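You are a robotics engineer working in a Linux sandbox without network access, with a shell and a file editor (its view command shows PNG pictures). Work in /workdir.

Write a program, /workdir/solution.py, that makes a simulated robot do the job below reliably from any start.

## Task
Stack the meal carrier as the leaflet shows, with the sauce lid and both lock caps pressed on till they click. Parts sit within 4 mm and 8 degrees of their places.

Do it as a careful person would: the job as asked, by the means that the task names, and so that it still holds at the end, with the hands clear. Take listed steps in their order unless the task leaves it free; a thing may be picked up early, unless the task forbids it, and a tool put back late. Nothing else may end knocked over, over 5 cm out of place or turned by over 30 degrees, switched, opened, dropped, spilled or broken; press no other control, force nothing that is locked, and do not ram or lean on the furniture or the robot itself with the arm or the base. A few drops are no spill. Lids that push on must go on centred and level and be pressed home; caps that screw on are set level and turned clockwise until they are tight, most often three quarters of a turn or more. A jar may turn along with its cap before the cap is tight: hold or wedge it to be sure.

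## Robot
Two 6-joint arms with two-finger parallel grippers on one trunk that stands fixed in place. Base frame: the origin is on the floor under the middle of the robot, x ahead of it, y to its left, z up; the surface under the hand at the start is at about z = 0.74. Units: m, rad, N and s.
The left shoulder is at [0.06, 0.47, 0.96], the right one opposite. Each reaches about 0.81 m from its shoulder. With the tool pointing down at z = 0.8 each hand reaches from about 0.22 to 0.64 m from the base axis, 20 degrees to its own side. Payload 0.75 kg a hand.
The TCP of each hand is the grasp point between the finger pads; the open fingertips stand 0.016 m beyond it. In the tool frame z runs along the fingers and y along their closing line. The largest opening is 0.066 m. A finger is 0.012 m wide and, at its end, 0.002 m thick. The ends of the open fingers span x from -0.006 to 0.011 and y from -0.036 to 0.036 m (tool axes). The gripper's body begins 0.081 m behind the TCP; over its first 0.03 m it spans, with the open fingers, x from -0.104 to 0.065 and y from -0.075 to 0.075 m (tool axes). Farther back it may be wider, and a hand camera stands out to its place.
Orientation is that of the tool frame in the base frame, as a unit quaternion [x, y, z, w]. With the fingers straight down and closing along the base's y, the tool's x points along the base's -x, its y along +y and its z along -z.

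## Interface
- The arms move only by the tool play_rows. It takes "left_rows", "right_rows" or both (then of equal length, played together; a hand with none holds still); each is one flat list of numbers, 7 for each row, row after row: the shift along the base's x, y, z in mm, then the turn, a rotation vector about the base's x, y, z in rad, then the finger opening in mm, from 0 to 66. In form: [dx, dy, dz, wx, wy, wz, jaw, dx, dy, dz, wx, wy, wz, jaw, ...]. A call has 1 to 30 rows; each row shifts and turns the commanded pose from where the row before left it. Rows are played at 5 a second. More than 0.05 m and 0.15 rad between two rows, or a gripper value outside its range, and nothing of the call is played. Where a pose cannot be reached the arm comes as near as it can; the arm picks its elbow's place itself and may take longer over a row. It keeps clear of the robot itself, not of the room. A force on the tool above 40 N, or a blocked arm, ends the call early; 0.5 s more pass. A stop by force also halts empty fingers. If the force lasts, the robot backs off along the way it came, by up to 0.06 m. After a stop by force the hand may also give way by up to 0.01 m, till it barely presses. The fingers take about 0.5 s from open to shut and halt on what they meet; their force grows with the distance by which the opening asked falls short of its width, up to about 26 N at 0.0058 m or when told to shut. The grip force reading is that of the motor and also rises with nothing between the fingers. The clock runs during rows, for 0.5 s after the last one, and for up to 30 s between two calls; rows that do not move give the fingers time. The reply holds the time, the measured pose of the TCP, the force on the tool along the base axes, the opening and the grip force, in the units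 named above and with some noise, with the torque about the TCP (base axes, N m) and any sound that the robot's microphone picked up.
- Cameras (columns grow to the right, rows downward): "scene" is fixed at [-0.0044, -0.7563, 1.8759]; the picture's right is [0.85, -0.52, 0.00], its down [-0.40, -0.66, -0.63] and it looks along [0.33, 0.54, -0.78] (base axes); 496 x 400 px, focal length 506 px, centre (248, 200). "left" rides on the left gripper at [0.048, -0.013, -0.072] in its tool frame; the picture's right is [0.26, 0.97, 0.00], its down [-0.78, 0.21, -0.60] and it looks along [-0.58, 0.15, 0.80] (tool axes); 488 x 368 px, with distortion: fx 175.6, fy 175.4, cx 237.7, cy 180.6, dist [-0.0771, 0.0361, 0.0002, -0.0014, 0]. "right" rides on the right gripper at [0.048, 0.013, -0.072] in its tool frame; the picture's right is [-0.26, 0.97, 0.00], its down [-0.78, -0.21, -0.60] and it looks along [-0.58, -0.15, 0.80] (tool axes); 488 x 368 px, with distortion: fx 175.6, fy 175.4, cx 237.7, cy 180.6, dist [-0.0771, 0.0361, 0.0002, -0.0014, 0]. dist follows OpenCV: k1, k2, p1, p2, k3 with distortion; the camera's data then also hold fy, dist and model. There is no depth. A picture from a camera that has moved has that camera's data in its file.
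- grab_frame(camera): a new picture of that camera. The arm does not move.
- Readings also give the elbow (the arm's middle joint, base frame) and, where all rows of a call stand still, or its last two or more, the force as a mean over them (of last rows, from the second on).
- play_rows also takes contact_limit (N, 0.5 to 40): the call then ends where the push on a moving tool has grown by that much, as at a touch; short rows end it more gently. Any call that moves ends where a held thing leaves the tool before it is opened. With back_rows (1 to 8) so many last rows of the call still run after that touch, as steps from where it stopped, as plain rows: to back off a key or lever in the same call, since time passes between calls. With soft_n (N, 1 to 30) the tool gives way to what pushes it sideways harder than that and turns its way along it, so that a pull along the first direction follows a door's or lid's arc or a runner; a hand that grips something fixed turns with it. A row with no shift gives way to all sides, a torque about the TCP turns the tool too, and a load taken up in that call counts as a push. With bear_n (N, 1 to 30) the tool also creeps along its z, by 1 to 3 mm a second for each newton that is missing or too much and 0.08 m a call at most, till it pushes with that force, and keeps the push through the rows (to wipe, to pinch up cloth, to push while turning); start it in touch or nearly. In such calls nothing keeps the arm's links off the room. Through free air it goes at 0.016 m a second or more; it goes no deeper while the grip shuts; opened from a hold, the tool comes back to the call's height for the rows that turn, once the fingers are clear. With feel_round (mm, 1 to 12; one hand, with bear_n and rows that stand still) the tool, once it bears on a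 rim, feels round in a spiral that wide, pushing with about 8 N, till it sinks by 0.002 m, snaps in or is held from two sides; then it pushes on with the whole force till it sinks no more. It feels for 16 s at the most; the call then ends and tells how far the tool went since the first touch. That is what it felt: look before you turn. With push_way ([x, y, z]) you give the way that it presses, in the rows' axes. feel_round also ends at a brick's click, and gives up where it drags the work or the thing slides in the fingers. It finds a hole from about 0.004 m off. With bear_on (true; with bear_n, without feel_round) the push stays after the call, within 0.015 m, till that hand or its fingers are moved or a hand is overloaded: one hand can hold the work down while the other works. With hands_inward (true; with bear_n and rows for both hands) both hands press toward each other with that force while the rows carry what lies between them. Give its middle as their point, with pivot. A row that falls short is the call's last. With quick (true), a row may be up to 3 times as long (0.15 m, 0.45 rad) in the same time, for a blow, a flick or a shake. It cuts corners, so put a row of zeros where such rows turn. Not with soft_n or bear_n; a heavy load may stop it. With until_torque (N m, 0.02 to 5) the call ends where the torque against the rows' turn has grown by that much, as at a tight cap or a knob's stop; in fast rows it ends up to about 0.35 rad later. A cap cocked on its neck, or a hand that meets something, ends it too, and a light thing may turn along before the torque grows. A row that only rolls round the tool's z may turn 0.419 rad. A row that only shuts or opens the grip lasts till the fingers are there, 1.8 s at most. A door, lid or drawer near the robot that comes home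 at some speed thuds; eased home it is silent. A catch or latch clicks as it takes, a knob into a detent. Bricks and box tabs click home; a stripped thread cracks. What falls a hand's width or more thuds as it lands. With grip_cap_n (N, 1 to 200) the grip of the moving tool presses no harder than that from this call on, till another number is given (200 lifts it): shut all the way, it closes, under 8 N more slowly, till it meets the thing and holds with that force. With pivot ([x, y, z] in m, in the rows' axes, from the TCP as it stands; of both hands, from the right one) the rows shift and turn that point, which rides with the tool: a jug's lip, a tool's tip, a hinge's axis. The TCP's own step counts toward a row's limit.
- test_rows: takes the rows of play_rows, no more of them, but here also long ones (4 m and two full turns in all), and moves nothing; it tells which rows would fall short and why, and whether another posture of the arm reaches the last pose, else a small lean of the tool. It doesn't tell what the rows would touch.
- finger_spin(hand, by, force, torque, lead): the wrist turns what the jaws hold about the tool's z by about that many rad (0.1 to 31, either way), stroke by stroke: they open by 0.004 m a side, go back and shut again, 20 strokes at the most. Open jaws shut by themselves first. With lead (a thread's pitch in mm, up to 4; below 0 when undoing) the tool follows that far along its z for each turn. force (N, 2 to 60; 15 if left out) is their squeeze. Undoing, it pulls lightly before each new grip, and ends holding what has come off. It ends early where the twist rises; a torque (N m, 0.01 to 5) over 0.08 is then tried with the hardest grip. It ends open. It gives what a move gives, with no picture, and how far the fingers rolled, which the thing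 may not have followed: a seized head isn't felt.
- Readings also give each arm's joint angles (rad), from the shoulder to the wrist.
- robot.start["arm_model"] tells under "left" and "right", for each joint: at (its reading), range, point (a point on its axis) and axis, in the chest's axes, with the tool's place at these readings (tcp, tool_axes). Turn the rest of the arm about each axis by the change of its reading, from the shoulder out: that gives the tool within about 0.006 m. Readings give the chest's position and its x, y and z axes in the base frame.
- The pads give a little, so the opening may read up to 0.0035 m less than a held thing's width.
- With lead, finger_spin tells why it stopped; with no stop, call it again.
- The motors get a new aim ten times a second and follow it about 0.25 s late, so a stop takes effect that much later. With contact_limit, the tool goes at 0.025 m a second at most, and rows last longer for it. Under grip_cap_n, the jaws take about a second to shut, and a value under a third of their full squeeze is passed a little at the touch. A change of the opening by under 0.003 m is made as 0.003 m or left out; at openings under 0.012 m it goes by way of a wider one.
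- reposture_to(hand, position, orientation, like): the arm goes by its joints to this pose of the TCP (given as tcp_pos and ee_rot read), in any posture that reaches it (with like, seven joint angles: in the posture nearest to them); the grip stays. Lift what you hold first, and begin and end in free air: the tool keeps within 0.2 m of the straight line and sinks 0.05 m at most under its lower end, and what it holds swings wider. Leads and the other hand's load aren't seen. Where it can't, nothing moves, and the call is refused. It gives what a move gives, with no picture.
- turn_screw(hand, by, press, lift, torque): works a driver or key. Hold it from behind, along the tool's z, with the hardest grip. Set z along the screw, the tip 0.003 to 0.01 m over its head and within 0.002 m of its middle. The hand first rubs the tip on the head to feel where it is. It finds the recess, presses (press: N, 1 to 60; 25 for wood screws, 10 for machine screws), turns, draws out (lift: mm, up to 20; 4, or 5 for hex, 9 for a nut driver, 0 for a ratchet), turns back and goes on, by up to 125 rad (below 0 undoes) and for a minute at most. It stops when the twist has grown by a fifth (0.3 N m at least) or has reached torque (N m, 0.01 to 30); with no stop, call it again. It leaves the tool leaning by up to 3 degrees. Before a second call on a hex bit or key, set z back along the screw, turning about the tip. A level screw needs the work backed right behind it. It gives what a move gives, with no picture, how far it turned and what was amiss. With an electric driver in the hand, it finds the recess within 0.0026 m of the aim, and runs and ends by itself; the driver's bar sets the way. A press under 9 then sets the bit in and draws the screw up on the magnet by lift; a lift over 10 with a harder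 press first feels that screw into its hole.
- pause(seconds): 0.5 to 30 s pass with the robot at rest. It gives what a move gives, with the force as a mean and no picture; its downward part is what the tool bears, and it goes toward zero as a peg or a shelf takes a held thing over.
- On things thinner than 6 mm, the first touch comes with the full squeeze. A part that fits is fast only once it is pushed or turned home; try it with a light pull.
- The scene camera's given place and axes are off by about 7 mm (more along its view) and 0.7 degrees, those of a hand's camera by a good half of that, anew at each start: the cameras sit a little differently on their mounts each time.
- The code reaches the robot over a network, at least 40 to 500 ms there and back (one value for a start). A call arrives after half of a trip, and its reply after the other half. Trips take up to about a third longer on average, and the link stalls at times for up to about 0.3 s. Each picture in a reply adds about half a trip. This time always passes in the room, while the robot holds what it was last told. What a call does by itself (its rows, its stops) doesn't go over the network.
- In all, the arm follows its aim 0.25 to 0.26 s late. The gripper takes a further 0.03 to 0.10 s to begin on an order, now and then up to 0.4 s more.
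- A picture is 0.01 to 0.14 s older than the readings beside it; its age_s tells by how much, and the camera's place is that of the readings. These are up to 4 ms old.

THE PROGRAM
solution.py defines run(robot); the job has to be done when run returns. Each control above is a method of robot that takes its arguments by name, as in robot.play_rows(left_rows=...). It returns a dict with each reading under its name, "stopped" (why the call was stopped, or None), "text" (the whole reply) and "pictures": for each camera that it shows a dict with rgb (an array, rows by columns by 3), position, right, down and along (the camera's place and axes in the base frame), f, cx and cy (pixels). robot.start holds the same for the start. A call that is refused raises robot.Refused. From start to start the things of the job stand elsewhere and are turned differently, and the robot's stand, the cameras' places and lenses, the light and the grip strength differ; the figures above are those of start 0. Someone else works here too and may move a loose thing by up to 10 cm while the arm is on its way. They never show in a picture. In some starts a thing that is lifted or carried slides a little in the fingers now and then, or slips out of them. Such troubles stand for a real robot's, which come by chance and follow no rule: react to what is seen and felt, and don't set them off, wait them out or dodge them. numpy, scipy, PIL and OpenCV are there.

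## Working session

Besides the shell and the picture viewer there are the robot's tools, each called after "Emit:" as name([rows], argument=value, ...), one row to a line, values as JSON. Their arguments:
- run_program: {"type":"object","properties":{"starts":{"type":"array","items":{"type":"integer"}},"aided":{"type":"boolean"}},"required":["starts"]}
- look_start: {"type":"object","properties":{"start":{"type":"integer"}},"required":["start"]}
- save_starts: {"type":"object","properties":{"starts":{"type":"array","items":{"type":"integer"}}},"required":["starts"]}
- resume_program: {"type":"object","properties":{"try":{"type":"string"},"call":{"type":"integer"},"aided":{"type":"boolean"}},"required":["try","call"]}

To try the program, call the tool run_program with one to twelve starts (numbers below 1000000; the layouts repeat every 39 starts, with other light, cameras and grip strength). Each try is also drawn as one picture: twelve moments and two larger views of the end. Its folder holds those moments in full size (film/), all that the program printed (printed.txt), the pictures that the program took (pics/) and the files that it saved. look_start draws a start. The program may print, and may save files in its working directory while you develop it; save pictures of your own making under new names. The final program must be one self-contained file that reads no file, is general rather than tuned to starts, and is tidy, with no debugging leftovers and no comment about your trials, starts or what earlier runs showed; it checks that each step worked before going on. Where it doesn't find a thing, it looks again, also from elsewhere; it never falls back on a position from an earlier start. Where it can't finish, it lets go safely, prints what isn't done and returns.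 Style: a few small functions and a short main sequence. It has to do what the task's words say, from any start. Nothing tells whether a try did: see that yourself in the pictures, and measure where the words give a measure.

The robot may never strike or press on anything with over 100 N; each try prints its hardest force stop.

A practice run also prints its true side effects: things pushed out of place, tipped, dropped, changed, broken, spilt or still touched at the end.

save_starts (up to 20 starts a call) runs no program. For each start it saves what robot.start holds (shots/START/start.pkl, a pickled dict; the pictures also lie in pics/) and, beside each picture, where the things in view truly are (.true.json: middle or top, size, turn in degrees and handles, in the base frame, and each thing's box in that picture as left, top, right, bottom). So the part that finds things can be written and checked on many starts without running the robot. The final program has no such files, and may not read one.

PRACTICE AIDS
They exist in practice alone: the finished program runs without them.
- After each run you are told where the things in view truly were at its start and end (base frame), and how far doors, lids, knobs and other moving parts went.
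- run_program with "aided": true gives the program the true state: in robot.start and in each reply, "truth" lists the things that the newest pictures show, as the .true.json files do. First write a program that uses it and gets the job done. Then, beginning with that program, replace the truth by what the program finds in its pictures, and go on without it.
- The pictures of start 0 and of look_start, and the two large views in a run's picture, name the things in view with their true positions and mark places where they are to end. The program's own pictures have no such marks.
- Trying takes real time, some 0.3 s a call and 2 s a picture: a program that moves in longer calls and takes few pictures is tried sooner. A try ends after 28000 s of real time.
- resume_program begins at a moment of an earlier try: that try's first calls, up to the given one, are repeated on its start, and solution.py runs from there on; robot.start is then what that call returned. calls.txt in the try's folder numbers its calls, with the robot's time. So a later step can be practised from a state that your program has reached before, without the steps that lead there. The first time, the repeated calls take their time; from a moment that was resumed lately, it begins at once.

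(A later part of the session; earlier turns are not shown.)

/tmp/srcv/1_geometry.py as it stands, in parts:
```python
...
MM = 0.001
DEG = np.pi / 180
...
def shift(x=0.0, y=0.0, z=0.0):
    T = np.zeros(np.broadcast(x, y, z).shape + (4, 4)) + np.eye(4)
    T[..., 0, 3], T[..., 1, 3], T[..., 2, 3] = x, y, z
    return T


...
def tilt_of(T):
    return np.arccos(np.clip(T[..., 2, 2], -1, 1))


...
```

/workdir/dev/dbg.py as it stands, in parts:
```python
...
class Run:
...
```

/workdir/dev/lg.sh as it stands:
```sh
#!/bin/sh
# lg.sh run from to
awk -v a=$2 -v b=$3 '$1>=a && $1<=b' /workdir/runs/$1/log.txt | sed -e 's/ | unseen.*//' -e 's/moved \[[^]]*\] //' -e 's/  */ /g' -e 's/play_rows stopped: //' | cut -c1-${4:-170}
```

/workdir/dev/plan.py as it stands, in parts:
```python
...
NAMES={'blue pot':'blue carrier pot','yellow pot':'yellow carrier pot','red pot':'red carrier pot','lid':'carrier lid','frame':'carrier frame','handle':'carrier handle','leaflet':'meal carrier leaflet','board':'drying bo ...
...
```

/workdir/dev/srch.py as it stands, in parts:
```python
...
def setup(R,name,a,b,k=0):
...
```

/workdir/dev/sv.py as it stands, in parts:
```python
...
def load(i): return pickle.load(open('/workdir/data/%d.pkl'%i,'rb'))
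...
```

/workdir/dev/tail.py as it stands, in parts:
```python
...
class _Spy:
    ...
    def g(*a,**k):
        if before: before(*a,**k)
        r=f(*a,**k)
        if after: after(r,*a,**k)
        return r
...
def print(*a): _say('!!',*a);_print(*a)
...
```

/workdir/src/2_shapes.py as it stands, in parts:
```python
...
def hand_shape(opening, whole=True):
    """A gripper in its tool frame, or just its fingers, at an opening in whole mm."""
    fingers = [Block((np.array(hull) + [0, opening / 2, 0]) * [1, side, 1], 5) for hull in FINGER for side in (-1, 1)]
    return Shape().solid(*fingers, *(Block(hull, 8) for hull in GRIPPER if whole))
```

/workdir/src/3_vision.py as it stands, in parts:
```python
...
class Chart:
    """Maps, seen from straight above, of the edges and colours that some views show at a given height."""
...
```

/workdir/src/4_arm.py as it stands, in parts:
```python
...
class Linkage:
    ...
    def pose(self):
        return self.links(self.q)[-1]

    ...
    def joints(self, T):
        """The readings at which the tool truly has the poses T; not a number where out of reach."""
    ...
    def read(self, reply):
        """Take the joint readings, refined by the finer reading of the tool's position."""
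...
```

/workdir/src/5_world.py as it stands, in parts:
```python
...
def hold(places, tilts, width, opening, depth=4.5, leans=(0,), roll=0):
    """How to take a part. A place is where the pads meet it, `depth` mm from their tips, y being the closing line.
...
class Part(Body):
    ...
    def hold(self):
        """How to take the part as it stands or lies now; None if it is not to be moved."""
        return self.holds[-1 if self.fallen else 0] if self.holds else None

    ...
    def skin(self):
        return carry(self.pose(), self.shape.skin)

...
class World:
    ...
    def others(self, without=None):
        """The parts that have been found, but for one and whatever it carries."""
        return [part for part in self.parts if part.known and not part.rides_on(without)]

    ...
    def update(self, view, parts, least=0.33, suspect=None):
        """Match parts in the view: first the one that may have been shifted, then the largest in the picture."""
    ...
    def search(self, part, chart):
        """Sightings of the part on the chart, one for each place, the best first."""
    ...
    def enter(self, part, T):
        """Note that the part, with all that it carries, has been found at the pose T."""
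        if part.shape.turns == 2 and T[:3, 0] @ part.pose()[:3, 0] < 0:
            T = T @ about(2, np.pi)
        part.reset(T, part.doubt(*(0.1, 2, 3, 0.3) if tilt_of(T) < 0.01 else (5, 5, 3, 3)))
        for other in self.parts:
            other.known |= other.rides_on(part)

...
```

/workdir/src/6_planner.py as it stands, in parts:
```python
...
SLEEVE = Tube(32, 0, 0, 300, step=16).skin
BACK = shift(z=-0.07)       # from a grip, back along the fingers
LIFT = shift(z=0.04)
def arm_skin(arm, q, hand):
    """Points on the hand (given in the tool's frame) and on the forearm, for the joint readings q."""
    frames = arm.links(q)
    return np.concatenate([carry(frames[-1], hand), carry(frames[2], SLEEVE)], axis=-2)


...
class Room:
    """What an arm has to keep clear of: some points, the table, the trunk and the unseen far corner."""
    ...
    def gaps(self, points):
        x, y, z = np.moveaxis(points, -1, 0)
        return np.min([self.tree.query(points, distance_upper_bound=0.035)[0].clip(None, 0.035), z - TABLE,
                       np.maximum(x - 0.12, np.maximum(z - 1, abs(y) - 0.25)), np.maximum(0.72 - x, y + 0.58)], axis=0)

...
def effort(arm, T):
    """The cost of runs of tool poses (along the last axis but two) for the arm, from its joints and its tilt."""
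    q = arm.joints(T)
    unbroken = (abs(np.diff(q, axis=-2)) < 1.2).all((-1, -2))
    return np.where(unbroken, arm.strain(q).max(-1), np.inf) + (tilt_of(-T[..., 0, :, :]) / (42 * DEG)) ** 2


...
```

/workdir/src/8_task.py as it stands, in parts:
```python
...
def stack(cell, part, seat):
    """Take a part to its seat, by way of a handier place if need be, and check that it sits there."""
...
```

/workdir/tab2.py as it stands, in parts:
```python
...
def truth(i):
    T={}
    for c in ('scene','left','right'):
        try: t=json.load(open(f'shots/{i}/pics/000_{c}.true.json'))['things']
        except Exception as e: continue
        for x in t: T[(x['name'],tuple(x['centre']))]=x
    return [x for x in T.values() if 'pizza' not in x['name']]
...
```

```bash
cd /workdir && cat dev/lib.py dev/srch.py dev/resume_tail.py; ls dev; grep -n "aside lock cap\|pick lock cap" runs/0*_start1/log.txt runs/0*_start17/log.txt runs/0*_start35/log.txt runs/032_start152/log.txt | tail -20; python - <<'E'
import json
d=json.load(open('/workdir/data/truth.json'))
for i in ('1','17','35'):
    print(i,[(t['name'],t['centre'],t['yaw'],t['tilt']) for t in d[i] if 'cap' in t['name'] or 'board' in t['name']])
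E
```

```text
import sys,glob,pickle,time,os
os.environ.setdefault('OMP_NUM_THREADS','1');os.environ.setdefault('OPENBLAS_NUM_THREADS','1')
import numpy as np,cv2
cv2.setNumThreads(1)
np.set_printoptions(precision=4,suppress=True,linewidth=200)
_src={_f:open(_f).read() for _f in sorted(glob.glob(os.environ.get('SRC','/workdir/src')+'/[0-9]_*.py'))}
for _k in filter(None,os.environ.get('VAR','').split('+')):
    for _a,_b in eval(open('/workdir/dev/variants.txt').read())[_k]:
        assert sum(t.count(_a) for t in _src.values())==1,_a
        _src={f:t.replace(_a,_b) for f,t in _src.items()}
for _f,_t in _src.items(): exec(compile(_t,_f,'exec'))
def tile(ims,cols,dst):
    h=max(i.shape[0] for i in ims);w=max(i.shape[1] for i in ims);o=np.zeros((h*((len(ims)+cols-1)//cols),w*cols,3),'uint8')
    for n,i in enumerate(ims): o[h*(n//cols):h*(n//cols)+i.shape[0],w*(n%cols):w*(n%cols)+i.shape[1]]=i
    cv2.imwrite(dst,o)
def canvas(v,k=1,mask=True):
    im=np.ascontiguousarray(v.rgb[...,::-1])
    im=cv2.resize(im,None,fx=k,fy=k,interpolation=cv2.INTER_CUBIC)
    if mask:
        m=cv2.resize(v.free,None,fx=k,fy=k,interpolation=0).astype('uint8');c,_=cv2.findContours(m,cv2.RETR_LIST,cv2.CHAIN_APPROX_NONE);cv2.drawContours(im,c,-1,(255,0,255),1)
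    return im
def dots(im,px,k=1,col=(0,255,0)):
    for p in (px+.5)*k-.5:
        x,y=int(round(p[0])),int(round(p[1]))
        if 0<=x<im.shape[1]-1 and 0<=y<im.shape[0]-1: im[y:y+1+(k>2),x:x+1+(k>2)]=col
    return im
def true_pose(t):
    c=t['centre'];return shift(c[0],c[1],t['foot_top_z'][0])@about(2,t['yaw']*DEG)
SEATED=(.2,.6,.8,.3)
RIV=[]
def HOOK(p,v,m,r): RIV.append((p.name,type(p.parent).__name__,m.quality,r.quality*r.tint**.3,m.weight,size(r.step[3:]-m.step[3:])/MM,size(r.step[:2]-m.step[:2])/DEG))
def inspect_loosen(cell,part,base,touch):
    class C: world=cell.world;look=lambda *a:0
    inspect(C(),part,base,[0],touch)
"""redo a search offline: RUN name firstcall lastcall [radius]"""
from dbg import *
def setup(R,name,a,b,k=0):
    n=max(m for m in R.snaps if m<a);cell,arm,p=R.restore(n);cell.look(arm,p)
    part=[p for p in cell.world.parts if p.name==name][k];views=[]
    if isinstance(part.parent,Linkage):
        T=part.pose();part.parent.held=None;part.reset(shift(z=TABLE-T[2,3])@T,doubt(5,5,10,10))
    for m in range(n+1,b+1):
        e=R.calls[m][4]
        if 'left_tcp_pos' in e:
            for x in cell.arms: x.read(e)
        if e.get('pictures'):
            R.n=m
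            arm=cell.arms['right' in e['pictures']];v=cell.grab(arm);cell.world.update(v,cell.world.others(part));views+=[v]*(m>=a);R.truth=e.get('truth') or R.truth
    return cell,part,views
def allsearch(world,part,chart):
    results,shape,screens=[],world.assembly(part),world.screens(part)
    for poses,sigma,odds in world.guesses(part,shape,chart):
        views=[v for v in chart.views if v.covers(poses[0])]
        if views:
          for best in world.polish(shape,views,poses,sigma):
            for T in [world.right_way_round(shape,views,best,screens)] if part.name=='lock cap' else [best]: results.append((world.rate(shape,views,T,screens),odds,T))
    return sorted(results,key=lambda r:-r[0]*r[1])
def show(cell,part,views,Ts,fn='/workdir/v/dbg.png',k=3,wh=(400,300)):
    ims=[]
    for T in [None]+Ts:
        for v in views:
            X=Ts[0] if T is None else T
            part.reset(X,np.zeros(6));im=canvas(v,k,False) if T is None else overlay(cell,v,[part],k)
            c=v.pixels(carry(inv(v.pose),part.skin()[::10])).mean(0)*k;w,h=wh
            x=int(np.clip(c[0]-w/2,0,im.shape[1]-w));y=int(np.clip(c[1]-h/2,0,im.shape[0]-h));ims.append(im[y:y+h,x:x+w])
    tile(ims,max(len(views),2)*(2 if len(views)<3 else 1),fn)
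if __name__=='__main__':
    R=Run(sys.argv[1]);name,_,k=sys.argv[2].partition('#');cell,part,views=setup(R,name,int(sys.argv[3]),int(sys.argv[4]),int(k or 0))
    last=part.pose()[:2,3];print('last',part.pose()[:3,3],part.parent and part.parent.name,[(t['centre'],t['tilt'],t['yaw']) for t in R.truth if t['name']==NAMES.get(name,name)])
    t0=time.time();r=allsearch(cell.world,part,Chart(views,last-.16,last+.16) if len(views)<3 else Chart(views))
    print('%.1f s'%(time.time()-t0))
    for q,o,T in r[:6]: print('%.2f x%.2f'%(q,o),(T[:3,3]*1000).round(),'tilt %.0f'%(tilt_of(T)/DEG),T[:3,2].round(2))
    show(cell,part,views[:4],[x[2] for x in r[:3]])


# ---- practice: take up the state of an earlier try
import glob
def _case(robot):
    for name in _CASES:
        L=pickle.load(open('/workdir/runs/%s/log.pkl'%name,'rb'))
        for e in L:
            if e[0]=='call' and 'left_tcp_pos' in e[4] and abs(e[4]['clock']-robot.start['clock'])<3 and size(np.array(e[4]['left_tcp_pos'])-robot.start['left_tcp_pos'])+size(np.array(e[4]['right_tcp_pos'])-robot.start['right_tcp_pos'])<.002: return name,e[1],L
def _restore(cell):
    name,n,L=_case(cell.robot);_,m,side,ip,(cov,B)=[e for e in L if e[0]=='snap' and e[1]<=n][-1]
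    bodies=cell.world.belief.bodies;cell.world.belief.cov=cov.copy()
    for b,d in zip(bodies,B):
        for k,v in d.items(): setattr(b,k,(None if v[1] is None else bodies[v[1]]) if isinstance(v,tuple) else v.copy() if isinstance(v,np.ndarray) else v)
    for arm in cell.arms:
        arm.read(cell.robot.start);arm.sag,arm.aim=SAG.copy(),arm.q-SAG
        if arm.held and 'left the tool' in str(cell.robot.start.get('stopped')):
            T=arm.held.pose();arm.held.reset(shift(z=TABLE-T[2,3])@T,doubt(5,5,10,10));arm.held=None
    cell.bounds=np.array([.23,-.55]),np.array([.7,.46])
    _say('resumed',name,n,m);steps=_S['steps']
    del steps[:[p for p,_ in steps].index(bodies[ip])]
    del steps[_STEPS:]
    _S['first']=True
Cell.survey=_restore
_wrap(globals(),'list_parts',after=lambda r,w:_S.update(steps=r))
def _first(*a):
    if _S.pop('first',0): raise Trouble('resumed')
_wrap(globals(),'stack',_first)
anchor.py
arm1.py
arm2.py
base.py
bore.py
c1.py
c2.py
c3.py
c4.py
c5.py
cap.py
crop.py
d1.py
d2.py
d3.py
d4.py
d5.py
d6.py
dbg.py
dbg2.py
e1.py
e2.py
e3.py
e4.py
ed.py
ev.py
evs.sh
f1.py
f2.py
f3.py
fake.py
g1.py
g2.py
inner.py
lf.py
lg.sh
lib.py
miss.py
mkdata.py
notes.py
p1.py
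p10.py
p2.py
p3.py
p4.py
p5.py
p6.py
p7.py
p8.py
p9.py
plan.py
probe_cap.py
q1.py
resume.sh
resume_tail.py
rp.py
rp.sh
s1.py
s2.py
srch.py
stat.py
sv.py
t1.py
t2.py
t3.py
t4.py
t5.py
t6.py
tail.py
variants.txt
vis0.py
wq.py
runs/025_start1/log.txt:286: 472  880.3 pick lock cap right tilt 15
runs/025_start1/log.txt:310: 515  952.4 aside lock cap
runs/025_start1/log.txt:311: 515  952.4 pick lock cap right tilt 23
runs/025_start1/log.txt:324: 535  990.4 aside lock cap
runs/025_start1/log.txt:325: 535  990.4 pick lock cap right tilt 31
runs/025_start1/log.txt:338: 556 1032.6 pick lock cap right tilt 15
runs/024_start17/log.txt:20:  48   88.0 pick lock cap right tilt 14
runs/032_start152/log.txt:276: 467  805.5 pick lock cap right tilt 15
runs/032_start152/log.txt:305: 535  966.0 aside lock cap
runs/032_start152/log.txt:306: 535  966.0 pick lock cap right tilt 50
runs/032_start152/log.txt:319: 567 1028.0 pick lock cap right tilt 15
1 [('lock cap', [0.678, -0.341, 0.749], -88.0, 89), ('drying board', [0.577, -0.327, 0.751], -89.0, 0), ('lock cap', [0.557, -0.272, 0.759], -56.0, 0)]
17 [('lock cap', [0.583, -0.505, 0.75], -12.0, 0), ('lock cap', [0.478, -0.455, 0.749], 1.0, 89), ('drying board', [0.535, -0.36, 0.751], -90.0, 0)]
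35 [('lock cap', [0.526, -0.51, 0.75], 58.0, 0), ('lock cap', [0.527, -0.452, 0.749], -179.0, 89), ('drying board', [0.535, -0.36, 0.751], -90.0, 0)]grep: runs/0*_start35/log.txt: No such file or directory
```

```bash
cd /workdir && cat dev/dbg.py | head -50; dev/lg.sh 025_start1 505 560 170; dev/lg.sh 033_start196 495 504 170
```

```text
"""restore a logged look and redo it offline"""
from lib import *
NAMES={'blue pot':'blue carrier pot','yellow pot':'yellow carrier pot','red pot':'red carrier pot','lid':'carrier lid','frame':'carrier frame','handle':'carrier handle','leaflet':'meal carrier leaflet','board':'drying board','divider':'pot divider'}
class Run:
    def __init__(s,name):
        s.dir='/workdir/runs/'+name;s.L=pickle.load(open(s.dir+'/log.pkl','rb'))
        s.calls={e[1]:e for e in s.L if e[0]=='call'};s.snaps={e[1]:e for e in s.L if e[0]=='snap'}
        s.files=dict(zip([n for n,e in s.calls.items() if e[4].get('pictures')],[f for f in sorted(glob.glob(s.dir+'/pics/*.png'),key=lambda f:int(os.path.basename(f).split('_')[0])) if '/000_' not in f]))
        s.start=next(e[4] for e in s.L if e[0]=='call' and 'clock' in e[4])
    def picture(s,n):
        (side,p),=s.calls[n][4]['pictures'].items()
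        return side,dict(p,rgb=cv2.imread(s.files[n])[...,::-1])
    def grab_frame(s,camera): return {'pictures':{camera:s.picture(s.n)[1]}}
    def restore(s,n):
        s.n=n;_,_,side,ip,(cov,B)=s.snaps[n]
        cell=Cell(s);list_parts(cell.world);bodies=cell.world.belief.bodies;cell.world.belief.cov=cov.copy()
        for b,d in zip(bodies,B):
            for k,v in d.items(): setattr(b,k,(None if v[1] is None else bodies[v[1]]) if isinstance(v,tuple) else v.copy() if isinstance(v,np.ndarray) else v)
            if getattr(b,'name','')=='board': b.shape=board_shape()
        s.truth=s.calls[n][4].get('truth') or []
        return cell,cell.arms[side=='right'],bodies[ip]
    def err(s,p):
        c=[t for t in s.truth if t['name']==NAMES.get(p.name,p.name)]
        if not c: return None
        X=p.pose();m=carry(X,(p.shape.skin.min(0)+p.shape.skin.max(0))[None]/2)[0];t=min(c,key=lambda t:size(m-t['centre']))
        return ((m-t['centre'])/MM).round(1),round(tilt_of(X)/DEG),t['tilt']
def overlay(cell,view,parts,k=2,mask=False):
    im=canvas(view,k,mask)
    for p in parts:
        T=p.pose();e,sp=view.visible(p.shape,T,cell.world.screens()+view.screens)
        if len(e)<3: continue
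        rel=inv(view.pose)@T;_,px,nr,w=view.trace(e,rel);off,cl=view.nearest_edges(px,nr,1.5);sup=cl/(1+(off/.83)**2)**2
        for P,u in zip(px,sup): cv2.circle(im,tuple(int(round(x)) for x in (P+.5)*k-.5),1,(0,255,0) if u>.5 else (0,255,255) if u>.2 else (0,0,255),-1)
        if len(sp):
            for P,u in zip(view.pixels(carry(rel,sp[:,:3])),view.colour_match(sp,rel)): cv2.drawMarker(im,tuple(int(round(x)) for x in (P+.5)*k-.5),(255,255,0) if u>.3 else (255,0,255),0,5)
    return im
def redo(run,n,k=2,crop=True,size_=(480,360)):
    cell,arm,part=run.restore(n);view=cell.grab(arm);cell.grab=lambda a:view;q=cell.look(arm,part)
    print(run.dir[-10:],n,part.name,q,run.err(part))
    im=overlay(cell,view,[part],k);raw=canvas(view,k,False)
    if crop:
        px=view.pixels(carry(inv(view.pose),part.skin()[::10]))*k;c=((px.min(0)+px.max(0))/2);w,h=size_
        x=int(np.clip(c[0]-w/2,0,im.shape[1]-w));y=int(np.clip(c[1]-h/2,0,im.shape[0]-h));im=im[y:y+h,x:x+w];raw=raw[y:y+h,x:x+w]
    cv2.putText(im,'%s %d'%(run.dir.split('start')[1],n),(4,14),0,.5,(255,255,255),1)
    return raw,im
if __name__=='__main__':
    ims=[]
    for a in sys.argv[1:]:
        r,ns=a.split(':');R=Run(r)
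        for n in ns.split(','): ims.append(redo(R,int(n))[1])
 505 933.5 * None heard: snap 
 505 933.5 press 7 [-0.4 0.8 0.1] [-0.2 -0.6 0.3]
 506 935.8 press 0 [-0.1 0.8 -0.0] [0.1 -0.4 0.2]
 506 935.8 release
 509 938.9 look r q0.52 w47 lock cap err[2.0 0.5 0.8] y0.0 t0/0 true[375 9] foot925
 510 938.9 look l q0.56 w44 lock cap err[1.5 0.6 0.9] y0.0 t0/0 true[375 9] foot925 | q0.56 frame err[0.8 1.3 -0.1] y0.0 t0/0 true[305 0] foot740
 510 938.9 STACK lock cap
 510 938.9 find lock cap
 515 952.4 search lock cap 0.41 [671 -345 750]
 515 952.4 aside lock cap
 515 952.4 pick lock cap right tilt 23
 517 958.0 look r q0.75 w61 lock cap err[4.7 -3.6 -2.0] y0.0 t87/89 true[678 -341] foot736
 519 961.8 look r q0.77 w75 lock cap err[4.9 -3.6 -2.0] y0.0 t87/89 true[678 -341] foot736
 521 964.7 look r q0.76 w86 lock cap err[4.8 -3.5 -1.4] y0.0 t87/89 true[678 -341] foot736
 521 964.7 home [0.7 -0.4 -1.7] [-0.2 -0.1 -0.0]
 522 966.9 width 17.9
 524 968.9 look r q0.79 w68 lock cap err[4.4 -4.0 -1.2] y0.0 t88/89 true[679 -341] foot774
 526 974.9 look r q0.78 w63 lock cap err[1.2 -2.7 -1.4] y0.0 t92/92 true[399 -274] foot779
 528 980.6 press 1 [-1.3 0.4 -0.3] [0.1 0.5 -0.1]
 528 980.6 release
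 531 983.8 look r q0.59 w61 lock cap err[-2.7 -0.8 -3.9] y0.0 t90/89 true[403 -273] foot736
 531 983.8 find lock cap
 535 990.4 search lock cap 0.37 [415 -280 750]
 535 990.4 aside lock cap
 535 990.4 pick lock cap right tilt 31
 537 998.2 look r q0.63 w38 lock cap err[2.4 -1.4 -2.2] y0.0 t87/89 true[403 -273] foot736
 539 1001.4 look r q0.64 w42 lock cap err[2.2 -1.4 -1.8] y0.0 t87/89 true[403 -273] foot736
 541 1004.2 look r q0.56 w45 lock cap err[2.2 -1.4 -1.9] y0.0 t87/89 true[403 -273] foot736
 542 1006.1 home [-0.5 -0.4 -1.4] [-0.4 -0.1 0.0]
 543 1007.8 width 18.5
 545 1009.8 look r q0.57 w27 lock cap err[2.6 -2.3 -3.8] y0.0 t87/89 true[405 -273] foot780
 547 1014.2 look r q0.58 w28 lock cap err[1.1 0.7 -1.4] y0.0 t17/19 true[406 -239] foot778
 549 1019.7 press 1 [-0.8 1.7 1.1] [0.3 -0.0 -0.2]
 549 1019.7 release
 552 1022.9 look r q0.32 w38 lock cap err[-0.6 5.2 2.8] y0.0 t16/0 true[410 -241] foot740
 552 1022.9 find lock cap
 556 1032.6 search lock cap 0.56 [412 -243 740]
 556 1032.6 pick lock cap right tilt 15
 558 1041.0 look r q0.62 w50 lock cap err[2.0 -2.0 0.3] y0.0 t0/0 true[410 -241] foot740
 560 1044.3 look r q0.72 w57 lock cap err[2.1 -1.2 0.2] y0.0 t0/0 true[410 -241] foot740
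 495 854.5 press 0 [-0.5 1.8 -0.5] [-0.0 -0.3 0.4]
 495 854.5 release
 498 857.9 look r q0.65 w43 lock cap err[0.3 1.2 0.5] y0.0 t0/0 true[389 16] foot925
 499 857.9 look l q0.65 w44 lock cap err[0.2 -0.3 0.2] y0.0 t0/0 true[389 16] foot925 | q0.51 frame err[-0.6 0.9 -0.3] y0.9 t0/0 true[319 9] foot740
 499 857.9 STACK lock cap
 499 857.9 find lock cap
 504 870.8 search lock cap 0.56 [670 -341 750] t90 0.33 [638 -286 750] t90
 504 870.8 aside lock cap
 504 870.8 !! lock cap: it cannot be reached
 504 870.8 find lock cap
```

```bash
cd /workdir && cat > dev/why.py <<'E'
"""why.py RUN name#k firstcall lastcall: why can a part not be put aside?"""
from srch import *
R=Run(sys.argv[1]);name,_,k=sys.argv[2].partition('#');cell,part,views=setup(R,name,int(sys.argv[3]),int(sys.argv[4]),int(k or 0))
for a in cell.arms: a.held=None
last=part.pose()[:2,3]
s=cell.world.search(part,Chart(views,last-.19,last+.19))[0]
cell.world.enter(part,s.pose)
for v in views: cell.world.update(v,[part])
cell.bounds=np.array([.23,-.5]),np.array([.7,.46])
X=part.pose();print(X.round(3),'low',part.skin()[:,2].min(),'tilt',tilt_of(X)/DEG,[(t['centre'],t['tilt'],t['yaw']) for t in R.truth if t['name']==NAMES.get(name,name)])
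print([(p.name,p.pose()[:3,3].round(3)) for p in cell.world.others(part) if p.name in('board','frame')])
grips=part.hold.grips;takes=X@grips;takes=np.stack([takes,takes@BACK@shift(z=.035),takes@BACK,LIFT@takes],axis=1)
room=Room([o.skin() for o in cell.world.others()]);cocked=abs((X@grips)[:,2,1])/(4*DEG)
for arm in cell.arms:
    e=effort(arm,takes)
    for i in np.argsort(e+cocked)[:14]:
        if np.isfinite(e[i]) and cocked[i]<5:
            hand=hand_shape(part.hold.opening).skin;hand=hand[hand[:,2]<.008];P=arm_skin(arm,arm.joints(takes[i,:3]),hand);g=room.gaps(P)*np.r_[np.interp(hand[:,2],[-.06,0],[1,1.7]),np.ones(len(SLEEVE))];j=np.unravel_index(g.argmin(),g.shape)
            print(arm.side,i,'eff %.1f cock %.1f tilt %.0f'%(e[i],cocked[i],tilt_of(-takes[i,0])/DEG),'gap %.1f'%(g.min()/MM),j[0],(hand[j[1]]/MM).round() if j[1]<len(hand) else 'arm',P[j].round(3))
E
python dev/why.py 033_start196 'lock cap#1' 501 504; python dev/why.py 033_start202 handle 484 488
```

```text
[[ 0.041 -0.049  0.998  0.671]
 [ 0.002  0.999  0.049 -0.342]
 [-0.999 -0.     0.041  0.747]
 [ 0.     0.     0.     1.   ]] low 0.7370698256833464 tilt 87.62939358710261 [([0.389, 0.016, 0.935], 0, -83.0), ([0.678, -0.341, 0.749], 89, -88.0)]
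[('frame', array([0.318, 0.01 , 0.74 ])), ('board', array([ 0.578, -0.328,  0.74 ]))]
right 22 eff 1.1 cock 0.0 tilt 22 gap 14.8 0 [10. 20.  7.] [ 0.675 -0.322  0.749]
right 72 eff 1.1 cock 3.7 tilt 27 gap 6.1 0 [ 10. -20.   7.] [ 0.677 -0.361  0.744]
right 597 eff 1.5 cock 3.7 tilt 27 gap 6.1 0 [10. 20.  7.] [ 0.675 -0.322  0.744]
right 571 eff 2.0 cock 3.7 tilt 27 gap 5.2 0 [ -3. -24.   7.] [ 0.677 -0.318  0.743]
right 573 eff 2.9 cock 3.7 tilt 59 gap -36.8 0 [-104.  -21.  -81.] [ 0.549 -0.336  0.703]
right 599 eff 2.9 cock 3.7 tilt 59 gap -15.2 0 [ 66.  35. -62.] [ 0.587 -0.315  0.725]
[[ 0.959 -0.028 -0.283  0.358]
 [-0.284 -0.107 -0.953  0.159]
 [-0.003  0.994 -0.11   0.753]
 [ 0.     0.     0.     1.   ]] low 0.7397357077252762 tilt 96.3344364137179 [([0.351, 0.142, 0.75], 96, -16.0)]
[('frame', array([0.322, 0.005, 0.741])), ('board', array([ 0.537, -0.416,  0.74 ]))]
left 26 eff 0.2 cock 3.3 tilt 13 gap 0.1 1 [ -2. -38. -74.] [0.334 0.062 0.857]
left 39 eff 0.3 cock 3.3 tilt 13 gap 0.2 1 [ 15.  38. -74.] [0.341 0.06  0.857]
left 28 eff 0.4 cock 3.3 tilt 20 gap 0.6 0 [ -5. -53. -98.] [0.306 0.058 0.842]
left 40 eff 0.4 cock 3.3 tilt 20 gap 0.3 2 [ 17.  43. -85.] [0.298 0.057 0.899]
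left 27 eff 0.5 cock 3.3 tilt 20 gap 0.5 2 [ 19. -35. -69.] [0.351 0.053 0.887]
left 30 eff 0.7 cock 3.3 tilt 28 gap 0.5 1 [-17. -75. -83.] [0.284 0.038 0.854]
left 42 eff 0.7 cock 3.3 tilt 28 gap 0.5 0 [ 17.  59. -93.] [0.295 0.057 0.834]
left 41 eff 0.7 cock 3.3 tilt 20 gap 0.3 2 [-19.  36. -56.] [0.343 0.057 0.875]
left 32 eff 1.0 cock 3.3 tilt 35 gap 1.8 1 [-97. -21. -97.] [0.336 0.066 0.914]
left 44 eff 1.0 cock 3.3 tilt 35 gap 0.1 0 [ 17.  75. -85.] [0.283 0.047 0.818]
left 46 eff 1.2 cock 3.3 tilt 41 gap -0.7 2 [ -33.   36. -215.] [0.119 0.106 0.944]
left 34 eff 1.2 cock 3.3 tilt 41 gap 2.0 0 [-17. -75. -75.] [0.284 0.049 0.809]
left 48 eff 1.4 cock 3.3 tilt 44 gap -13.1 2 [ -33.   36. -215.] [0.107 0.114 0.929]
left 36 eff 1.4 cock 3.3 tilt 44 gap -9.9 2 [  33.  -36. -215.] [0.11  0.112 0.932]
```

```bash
cd /workdir && grep -n -A22 "^def free_spots" old/src_v5/7_job.py | tail -12; dev/lg.sh 032_start152 520 570 150
```

```text
252-    gaps = taken.query(carry(spots, outline)[..., :2], distance_upper_bound=0.07)[0].min(1).clip(None, 0.07)
253-    reach = size(spots[:, :2, 3] - arm.shoulder[:2])
254-    prices = 10 * (1 - gaps / 0.07) ** 2 + ((reach - 0.42) / 0.15) ** 2 + 3 * size(spots[:, :2, 3] - part.pose()[:2, 3])
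255-    best = [i for i in np.argsort(prices)[:40] if gaps[i] > 0.01][::1 if part.shape.turns else 4]
256-    ways = about(2, np.arange(0, 360, 180 if part.shape.turns else 20) * DEG)
257-    extras = np.zeros(len(ways))
258-    if part.name == "lock cap" and tilt_of(part.pose()) > 1:
259-        homeward = np.array([-(ways[:, :3, 0] @ unit(arm.shoulder - spots[i, :3, 3])) for i in best]).reshape(-1, len(ways))
260-        extras = np.concatenate([price + 3 * homeward * (tilt == 90) for tilt, price in TIPPED_CAP], axis=1)
261-        ways = np.concatenate([ways @ about(1, tilt * DEG) for tilt, _ in TIPPED_CAP])
262-        ways = shift(z=-carry(ways, part.shape.skin)[..., 2].min(1)) @ ways
263-    return (spots[best, None] @ ways).reshape(-1, 4, 4), (prices[best, None] + extras).ravel()
 530 946.3 search lock cap 0.27 [529 -472 750] t90 0.14 [247 -173 750] t90
 535 966.0 search lock cap 0.40 [526 -450 750] t90 0.23 [595 -341 759] t90
 535 966.0 aside lock cap
 535 966.0 pick lock cap right tilt 50
 538 986.0 look r q0.38 w41 lock cap err[-1.2 -9.6 0.3] y0.0 t89/89 true[527 -452] foot736
 540 989.0 look r q0.47 w49 lock cap err[-1.0 -9.5 0.3] y0.0 t89/89 true[527 -452] foot736
 542 991.5 look r q0.48 w49 lock cap err[-1.0 -9.1 0.3] y0.0 t89/89 true[527 -452] foot736
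 553 1003.4 home [-0.0 -2.4 0.2] [-0.4 0.2 0.1]
 554 1004.9 width 17.8
 556 1006.7 look r q0.47 w23 lock cap err[-0.7 -8.5 0.6] y0.0 t89/88 true[528 -458] foot774
 558 1012.3 look r q0.62 w23 lock cap err[2.6 -8.6 -1.7] y0.0 t16/15 true[388 -256] foot783
 560 1017.6 press 1 [-0.3 1.5 1.9] [0.2 0.1 0.1]
 560 1017.6 release
 563 1020.9 look r q0.35 w42 lock cap err[-0.9 -9.6 2.7] y0.0 t16/0 true[387 -253] foot740
 563 1020.9 find lock cap
 567 1028.0 search lock cap 0.47 [388 -261 740] t0
 567 1028.0 pick lock cap right tilt 15
 569 1037.8 look r q0.59 w35 lock cap err[0.7 -8.9 0.4] y0.0 t0/0 true[387 -253] foot740
```

```bash
cd /workdir && cat > dev/drops.py <<'E'
import glob,sys,pickle,numpy as np
NAMES={'blue pot':'blue carrier pot','yellow pot':'yellow carrier pot','red pot':'red carrier pot','lid':'carrier lid','handle':'carrier handle','divider':'pot divider'}
for r in sorted(sum((glob.glob('/workdir/runs/%s_start*'%p) for p in sys.argv[1:]),[])):
    try: T=open(r+'/log.txt').read().split('\n')
    except OSError: continue
    hits=[(int(l.split()[0]),l.split('!! ')[1].split(':')[0]) for l in T if 'slipped out' in l]
    if not hits: continue
    L={e[1]:e for e in pickle.load(open(r+'/log.pkl','rb')) if e[0]=='call'}
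    for n,name in hits:
        side='left' if 'left_rows' in L[n][3] else 'right';tcp=np.array(L[n][4][side+'_tcp_pos']);prev=[L[m][4][side+'_tcp_pos'] for m in range(n-3,n) if side+'_tcp_pos' in L[m][4]][-1]
        for m in range(n+1,n+40):
            c=[t for t in (L[m][4].get('truth') or []) if t['name']==NAMES.get(name,name)] if L[m][4].get('pictures') else []
            if c:
                t=min(c,key=lambda t:np.linalg.norm(np.subtract(t['centre'],tcp)[:2]));print(r[-11:],'%-10s'%name,'from',np.round(prev,3),'stop',tcp.round(3),'landed',t['centre'],'tilt',t['tilt'],'foot',t['foot_top_z'][0]);break
E
python dev/drops.py 01? 02? 032 033
```

```text
020_start11 sauce lid  from [0.331 0.008 0.853] stop [0.331 0.007 0.854] landed [0.303, 0.002, 0.827] tilt 116 foot 0.8Traceback (most recent call last):
  File "/workdir/dev/drops.py", line 12, in <module>
    c=[t for t in (L[m][4].get('truth') or []) if t['name']==NAMES.get(name,name)] if L[m][4].get('pictures') else []
                                                                                      ~^^^
KeyError: 358
```

```bash
cd /workdir && python dev/drops.py 025 026 027 028 029 032 033
```

```text
/025_start0 lid        from [ 0.32  -0.123  0.802] stop [ 0.329 -0.08   0.946] landed [0.32, -0.111, 0.748] tilt 0 foot 0.74
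025_start27 red pot    from [0.45  0.388 0.79 ] stop [0.452 0.388 0.832] landed [0.399, 0.371, 0.767] tilt 0 foot 0.74
028_start23 red pot    from [0.481 0.542 0.788] stop [0.482 0.542 0.829] landed [0.459, 0.489, 0.767] tilt 0 foot 0.74
028_start23 handle     from [0.373 0.192 0.821] stop [0.373 0.156 0.905] landed [0.386, 0.206, 0.75] tilt 96 foot 0.736
028_start24 lid        from [ 0.347 -0.272  0.805] stop [ 0.355 -0.202  0.876] landed [0.351, -0.234, 0.748] tilt 0 foot 0.74
029_start26 lid        from [ 0.287 -0.145  0.763] stop [ 0.288 -0.143  0.806] landed [0.289, -0.151, 0.748] tilt 0 foot 0.74
029_start28 yellow pot from [0.514 0.227 0.793] stop [0.515 0.228 0.832] landed [0.546, 0.181, 0.767] tilt 0 foot 0.74
029_start28 handle     from [0.634 0.378 0.824] stop [0.578 0.233 0.884] landed [0.572, 0.29, 0.75] tilt 96 foot 0.736
029_start34 lid        from [ 0.45  -0.246  0.759] stop [ 0.452 -0.245  0.798] landed [0.457, -0.243, 0.748] tilt 0 foot 0.74
029_start34 handle     from [0.602 0.368 0.818] stop [0.47  0.113 0.958] landed [0.527, 0.143, 0.762] tilt 0 foot 0.74
029_start37 yellow pot from [0.575 0.253 0.828] stop [0.479 0.13  0.974] landed [0.525, 0.118, 0.767] tilt 0 foot 0.74
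029_start37 handle     from [0.332 0.331 0.778] stop [0.331 0.33  0.818] landed [0.327, 0.323, 0.762] tilt 0 foot 0.74
32_start160 yellow pot from [0.548 0.203 0.822] stop [0.445 0.107 1.009] landed [0.504, 0.176, 0.767] tilt 0 foot 0.74
33_start202 blue pot   from [0.379 0.11  0.83 ] stop [0.425 0.152 0.866] landed [0.384, 0.137, 0.767] tilt 0 foot 0.74
33_start202 handle     from [0.362 0.194 0.824] stop [0.357 0.164 0.926] landed [0.351, 0.142, 0.75] tilt 96 foot 0.736
33_start203 sauce lid  from [ 0.342 -0.52   0.802] stop [ 0.455 -0.415  0.869] landed [0.425, -0.458, 0.754] tilt 0 foot 0.749
```

```bash
cd /workdir && cat dev/crop.py | head -20; grep -A12 "pick divider" runs/033_start204/log.txt | cut -c1-120; python - <<'E'
import json
d=json.load(open('/workdir/data/truth.json'))
print([t for t in d['0'] if 'div' in t['name']])
E
```

```text
"""enlarged raw crops round the looked-at part: RUN:call,call"""
from dbg import *
ims=[]
for a in sys.argv[1:]:
    r,ns=a.split(':');R=Run(r)
    for n in ns.split(','):
        raw,im=redo(R,int(n),k=6,size_=(380,380))
        cv2.putText(raw,'%s %s'%(r[9:],n),(4,14),0,.5,(255,255,255),1)
        ims+=[raw]
tile(ims,4,'/workdir/v/dbg.png')
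 114  217.9 pick divider right tilt 15
 117  227.3   look r q0.58 w62 moved [0.0 -0.5 -0.1] divider err[3.3 -3.7 -0.2] y-0.4 t0/0 true[535 -310] foot749 | unse
 119  230.8   look r q0.61 w66 moved [-0.1 -0.1 -0.0] divider err[3.2 -3.8 -0.2] y-0.3 t0/0 true[535 -310] foot749 | uns
 121  233.2   look r q0.63 w67 moved [-0.1 -0.2 -0.0] divider err[3.1 -4.0 -0.2] y-0.3 t0/0 true[535 -310] foot749 | uns
 123  235.7   home [-0.4 -0.1 0.4] [0.1 -0.1 0.0]
 124  237.1   width 1.8
 126  239.0   look r q0.66 w28 moved [0.2 0.3 0.1] divider err[3.7 -4.6 0.3] y-0.4 t0/0 true[534 -309] foot788 | unseen 
 128  243.9   look l unseen moved [-0.0 -0.0 0.0] divider err[4.1 -4.3 0.4] y-0.3 t0/0 true[535 -309] foot790 | q0.49 bl
 131  248.2   look r q0.71 w28 moved [-1.4 0.6 0.2] divider err[2.0 -2.3 0.9] y-0.4 t0/0 true[312 0] foot944 | q0.63 blu
 132  248.2   look l unseen moved [0.0 -0.1 -0.0] divider err[2.0 -2.4 -0.2] y-0.4 t0/0 true[312 0] foot944 | q0.53 blue
 135  256.7   look r q0.65 w28 moved [-0.2 0.5 -0.7] divider err[2.1 -2.8 -0.4] y0.2 t0/0 true[314 5] foot806 | q0.56 bl
 136  256.7   look l q0.63 w58 moved [-0.3 -0.1 1.1] divider err[1.9 -2.0 0.6] y0.3 t1/0 true[314 4] foot806 | q0.56 blu
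 139  260.4   home [0.2 0.0 1.7] [-0.0 -0.4 0.1]
[{'name': 'pot divider', 'centre': [0.604, -0.316, 0.766], 'size': [0.107, 0.003, 0.034], 'yaw': -60.0, 'tilt': 0, 'foot_top_z': [0.749, 0.783]}]
```

```bash
cd /workdir && sed -i 's/k=6,size_=(380,380)/k=int(os.environ.get("K",6)),size_=(380,380)/' dev/crop.py && K=3 python dev/crop.py 033_start204:117,119,126,136
```

```text
3_start204 117 divider 0.583239431712532 (array([ 3.3, -3.8, -0.2]), 0, 0)
3_start204 119 divider 0.6147395250506228 (array([ 3.2, -3.8, -0.2]), 0, 0)
3_start204 126 divider 0.6600234958888979 (array([ 3.7, -4.6,  0.3]), 0, 0)
3_start204 136 divider 0.6357589139899997 (array([ 1.9, -2. ,  0.6]), 1, 0)
```

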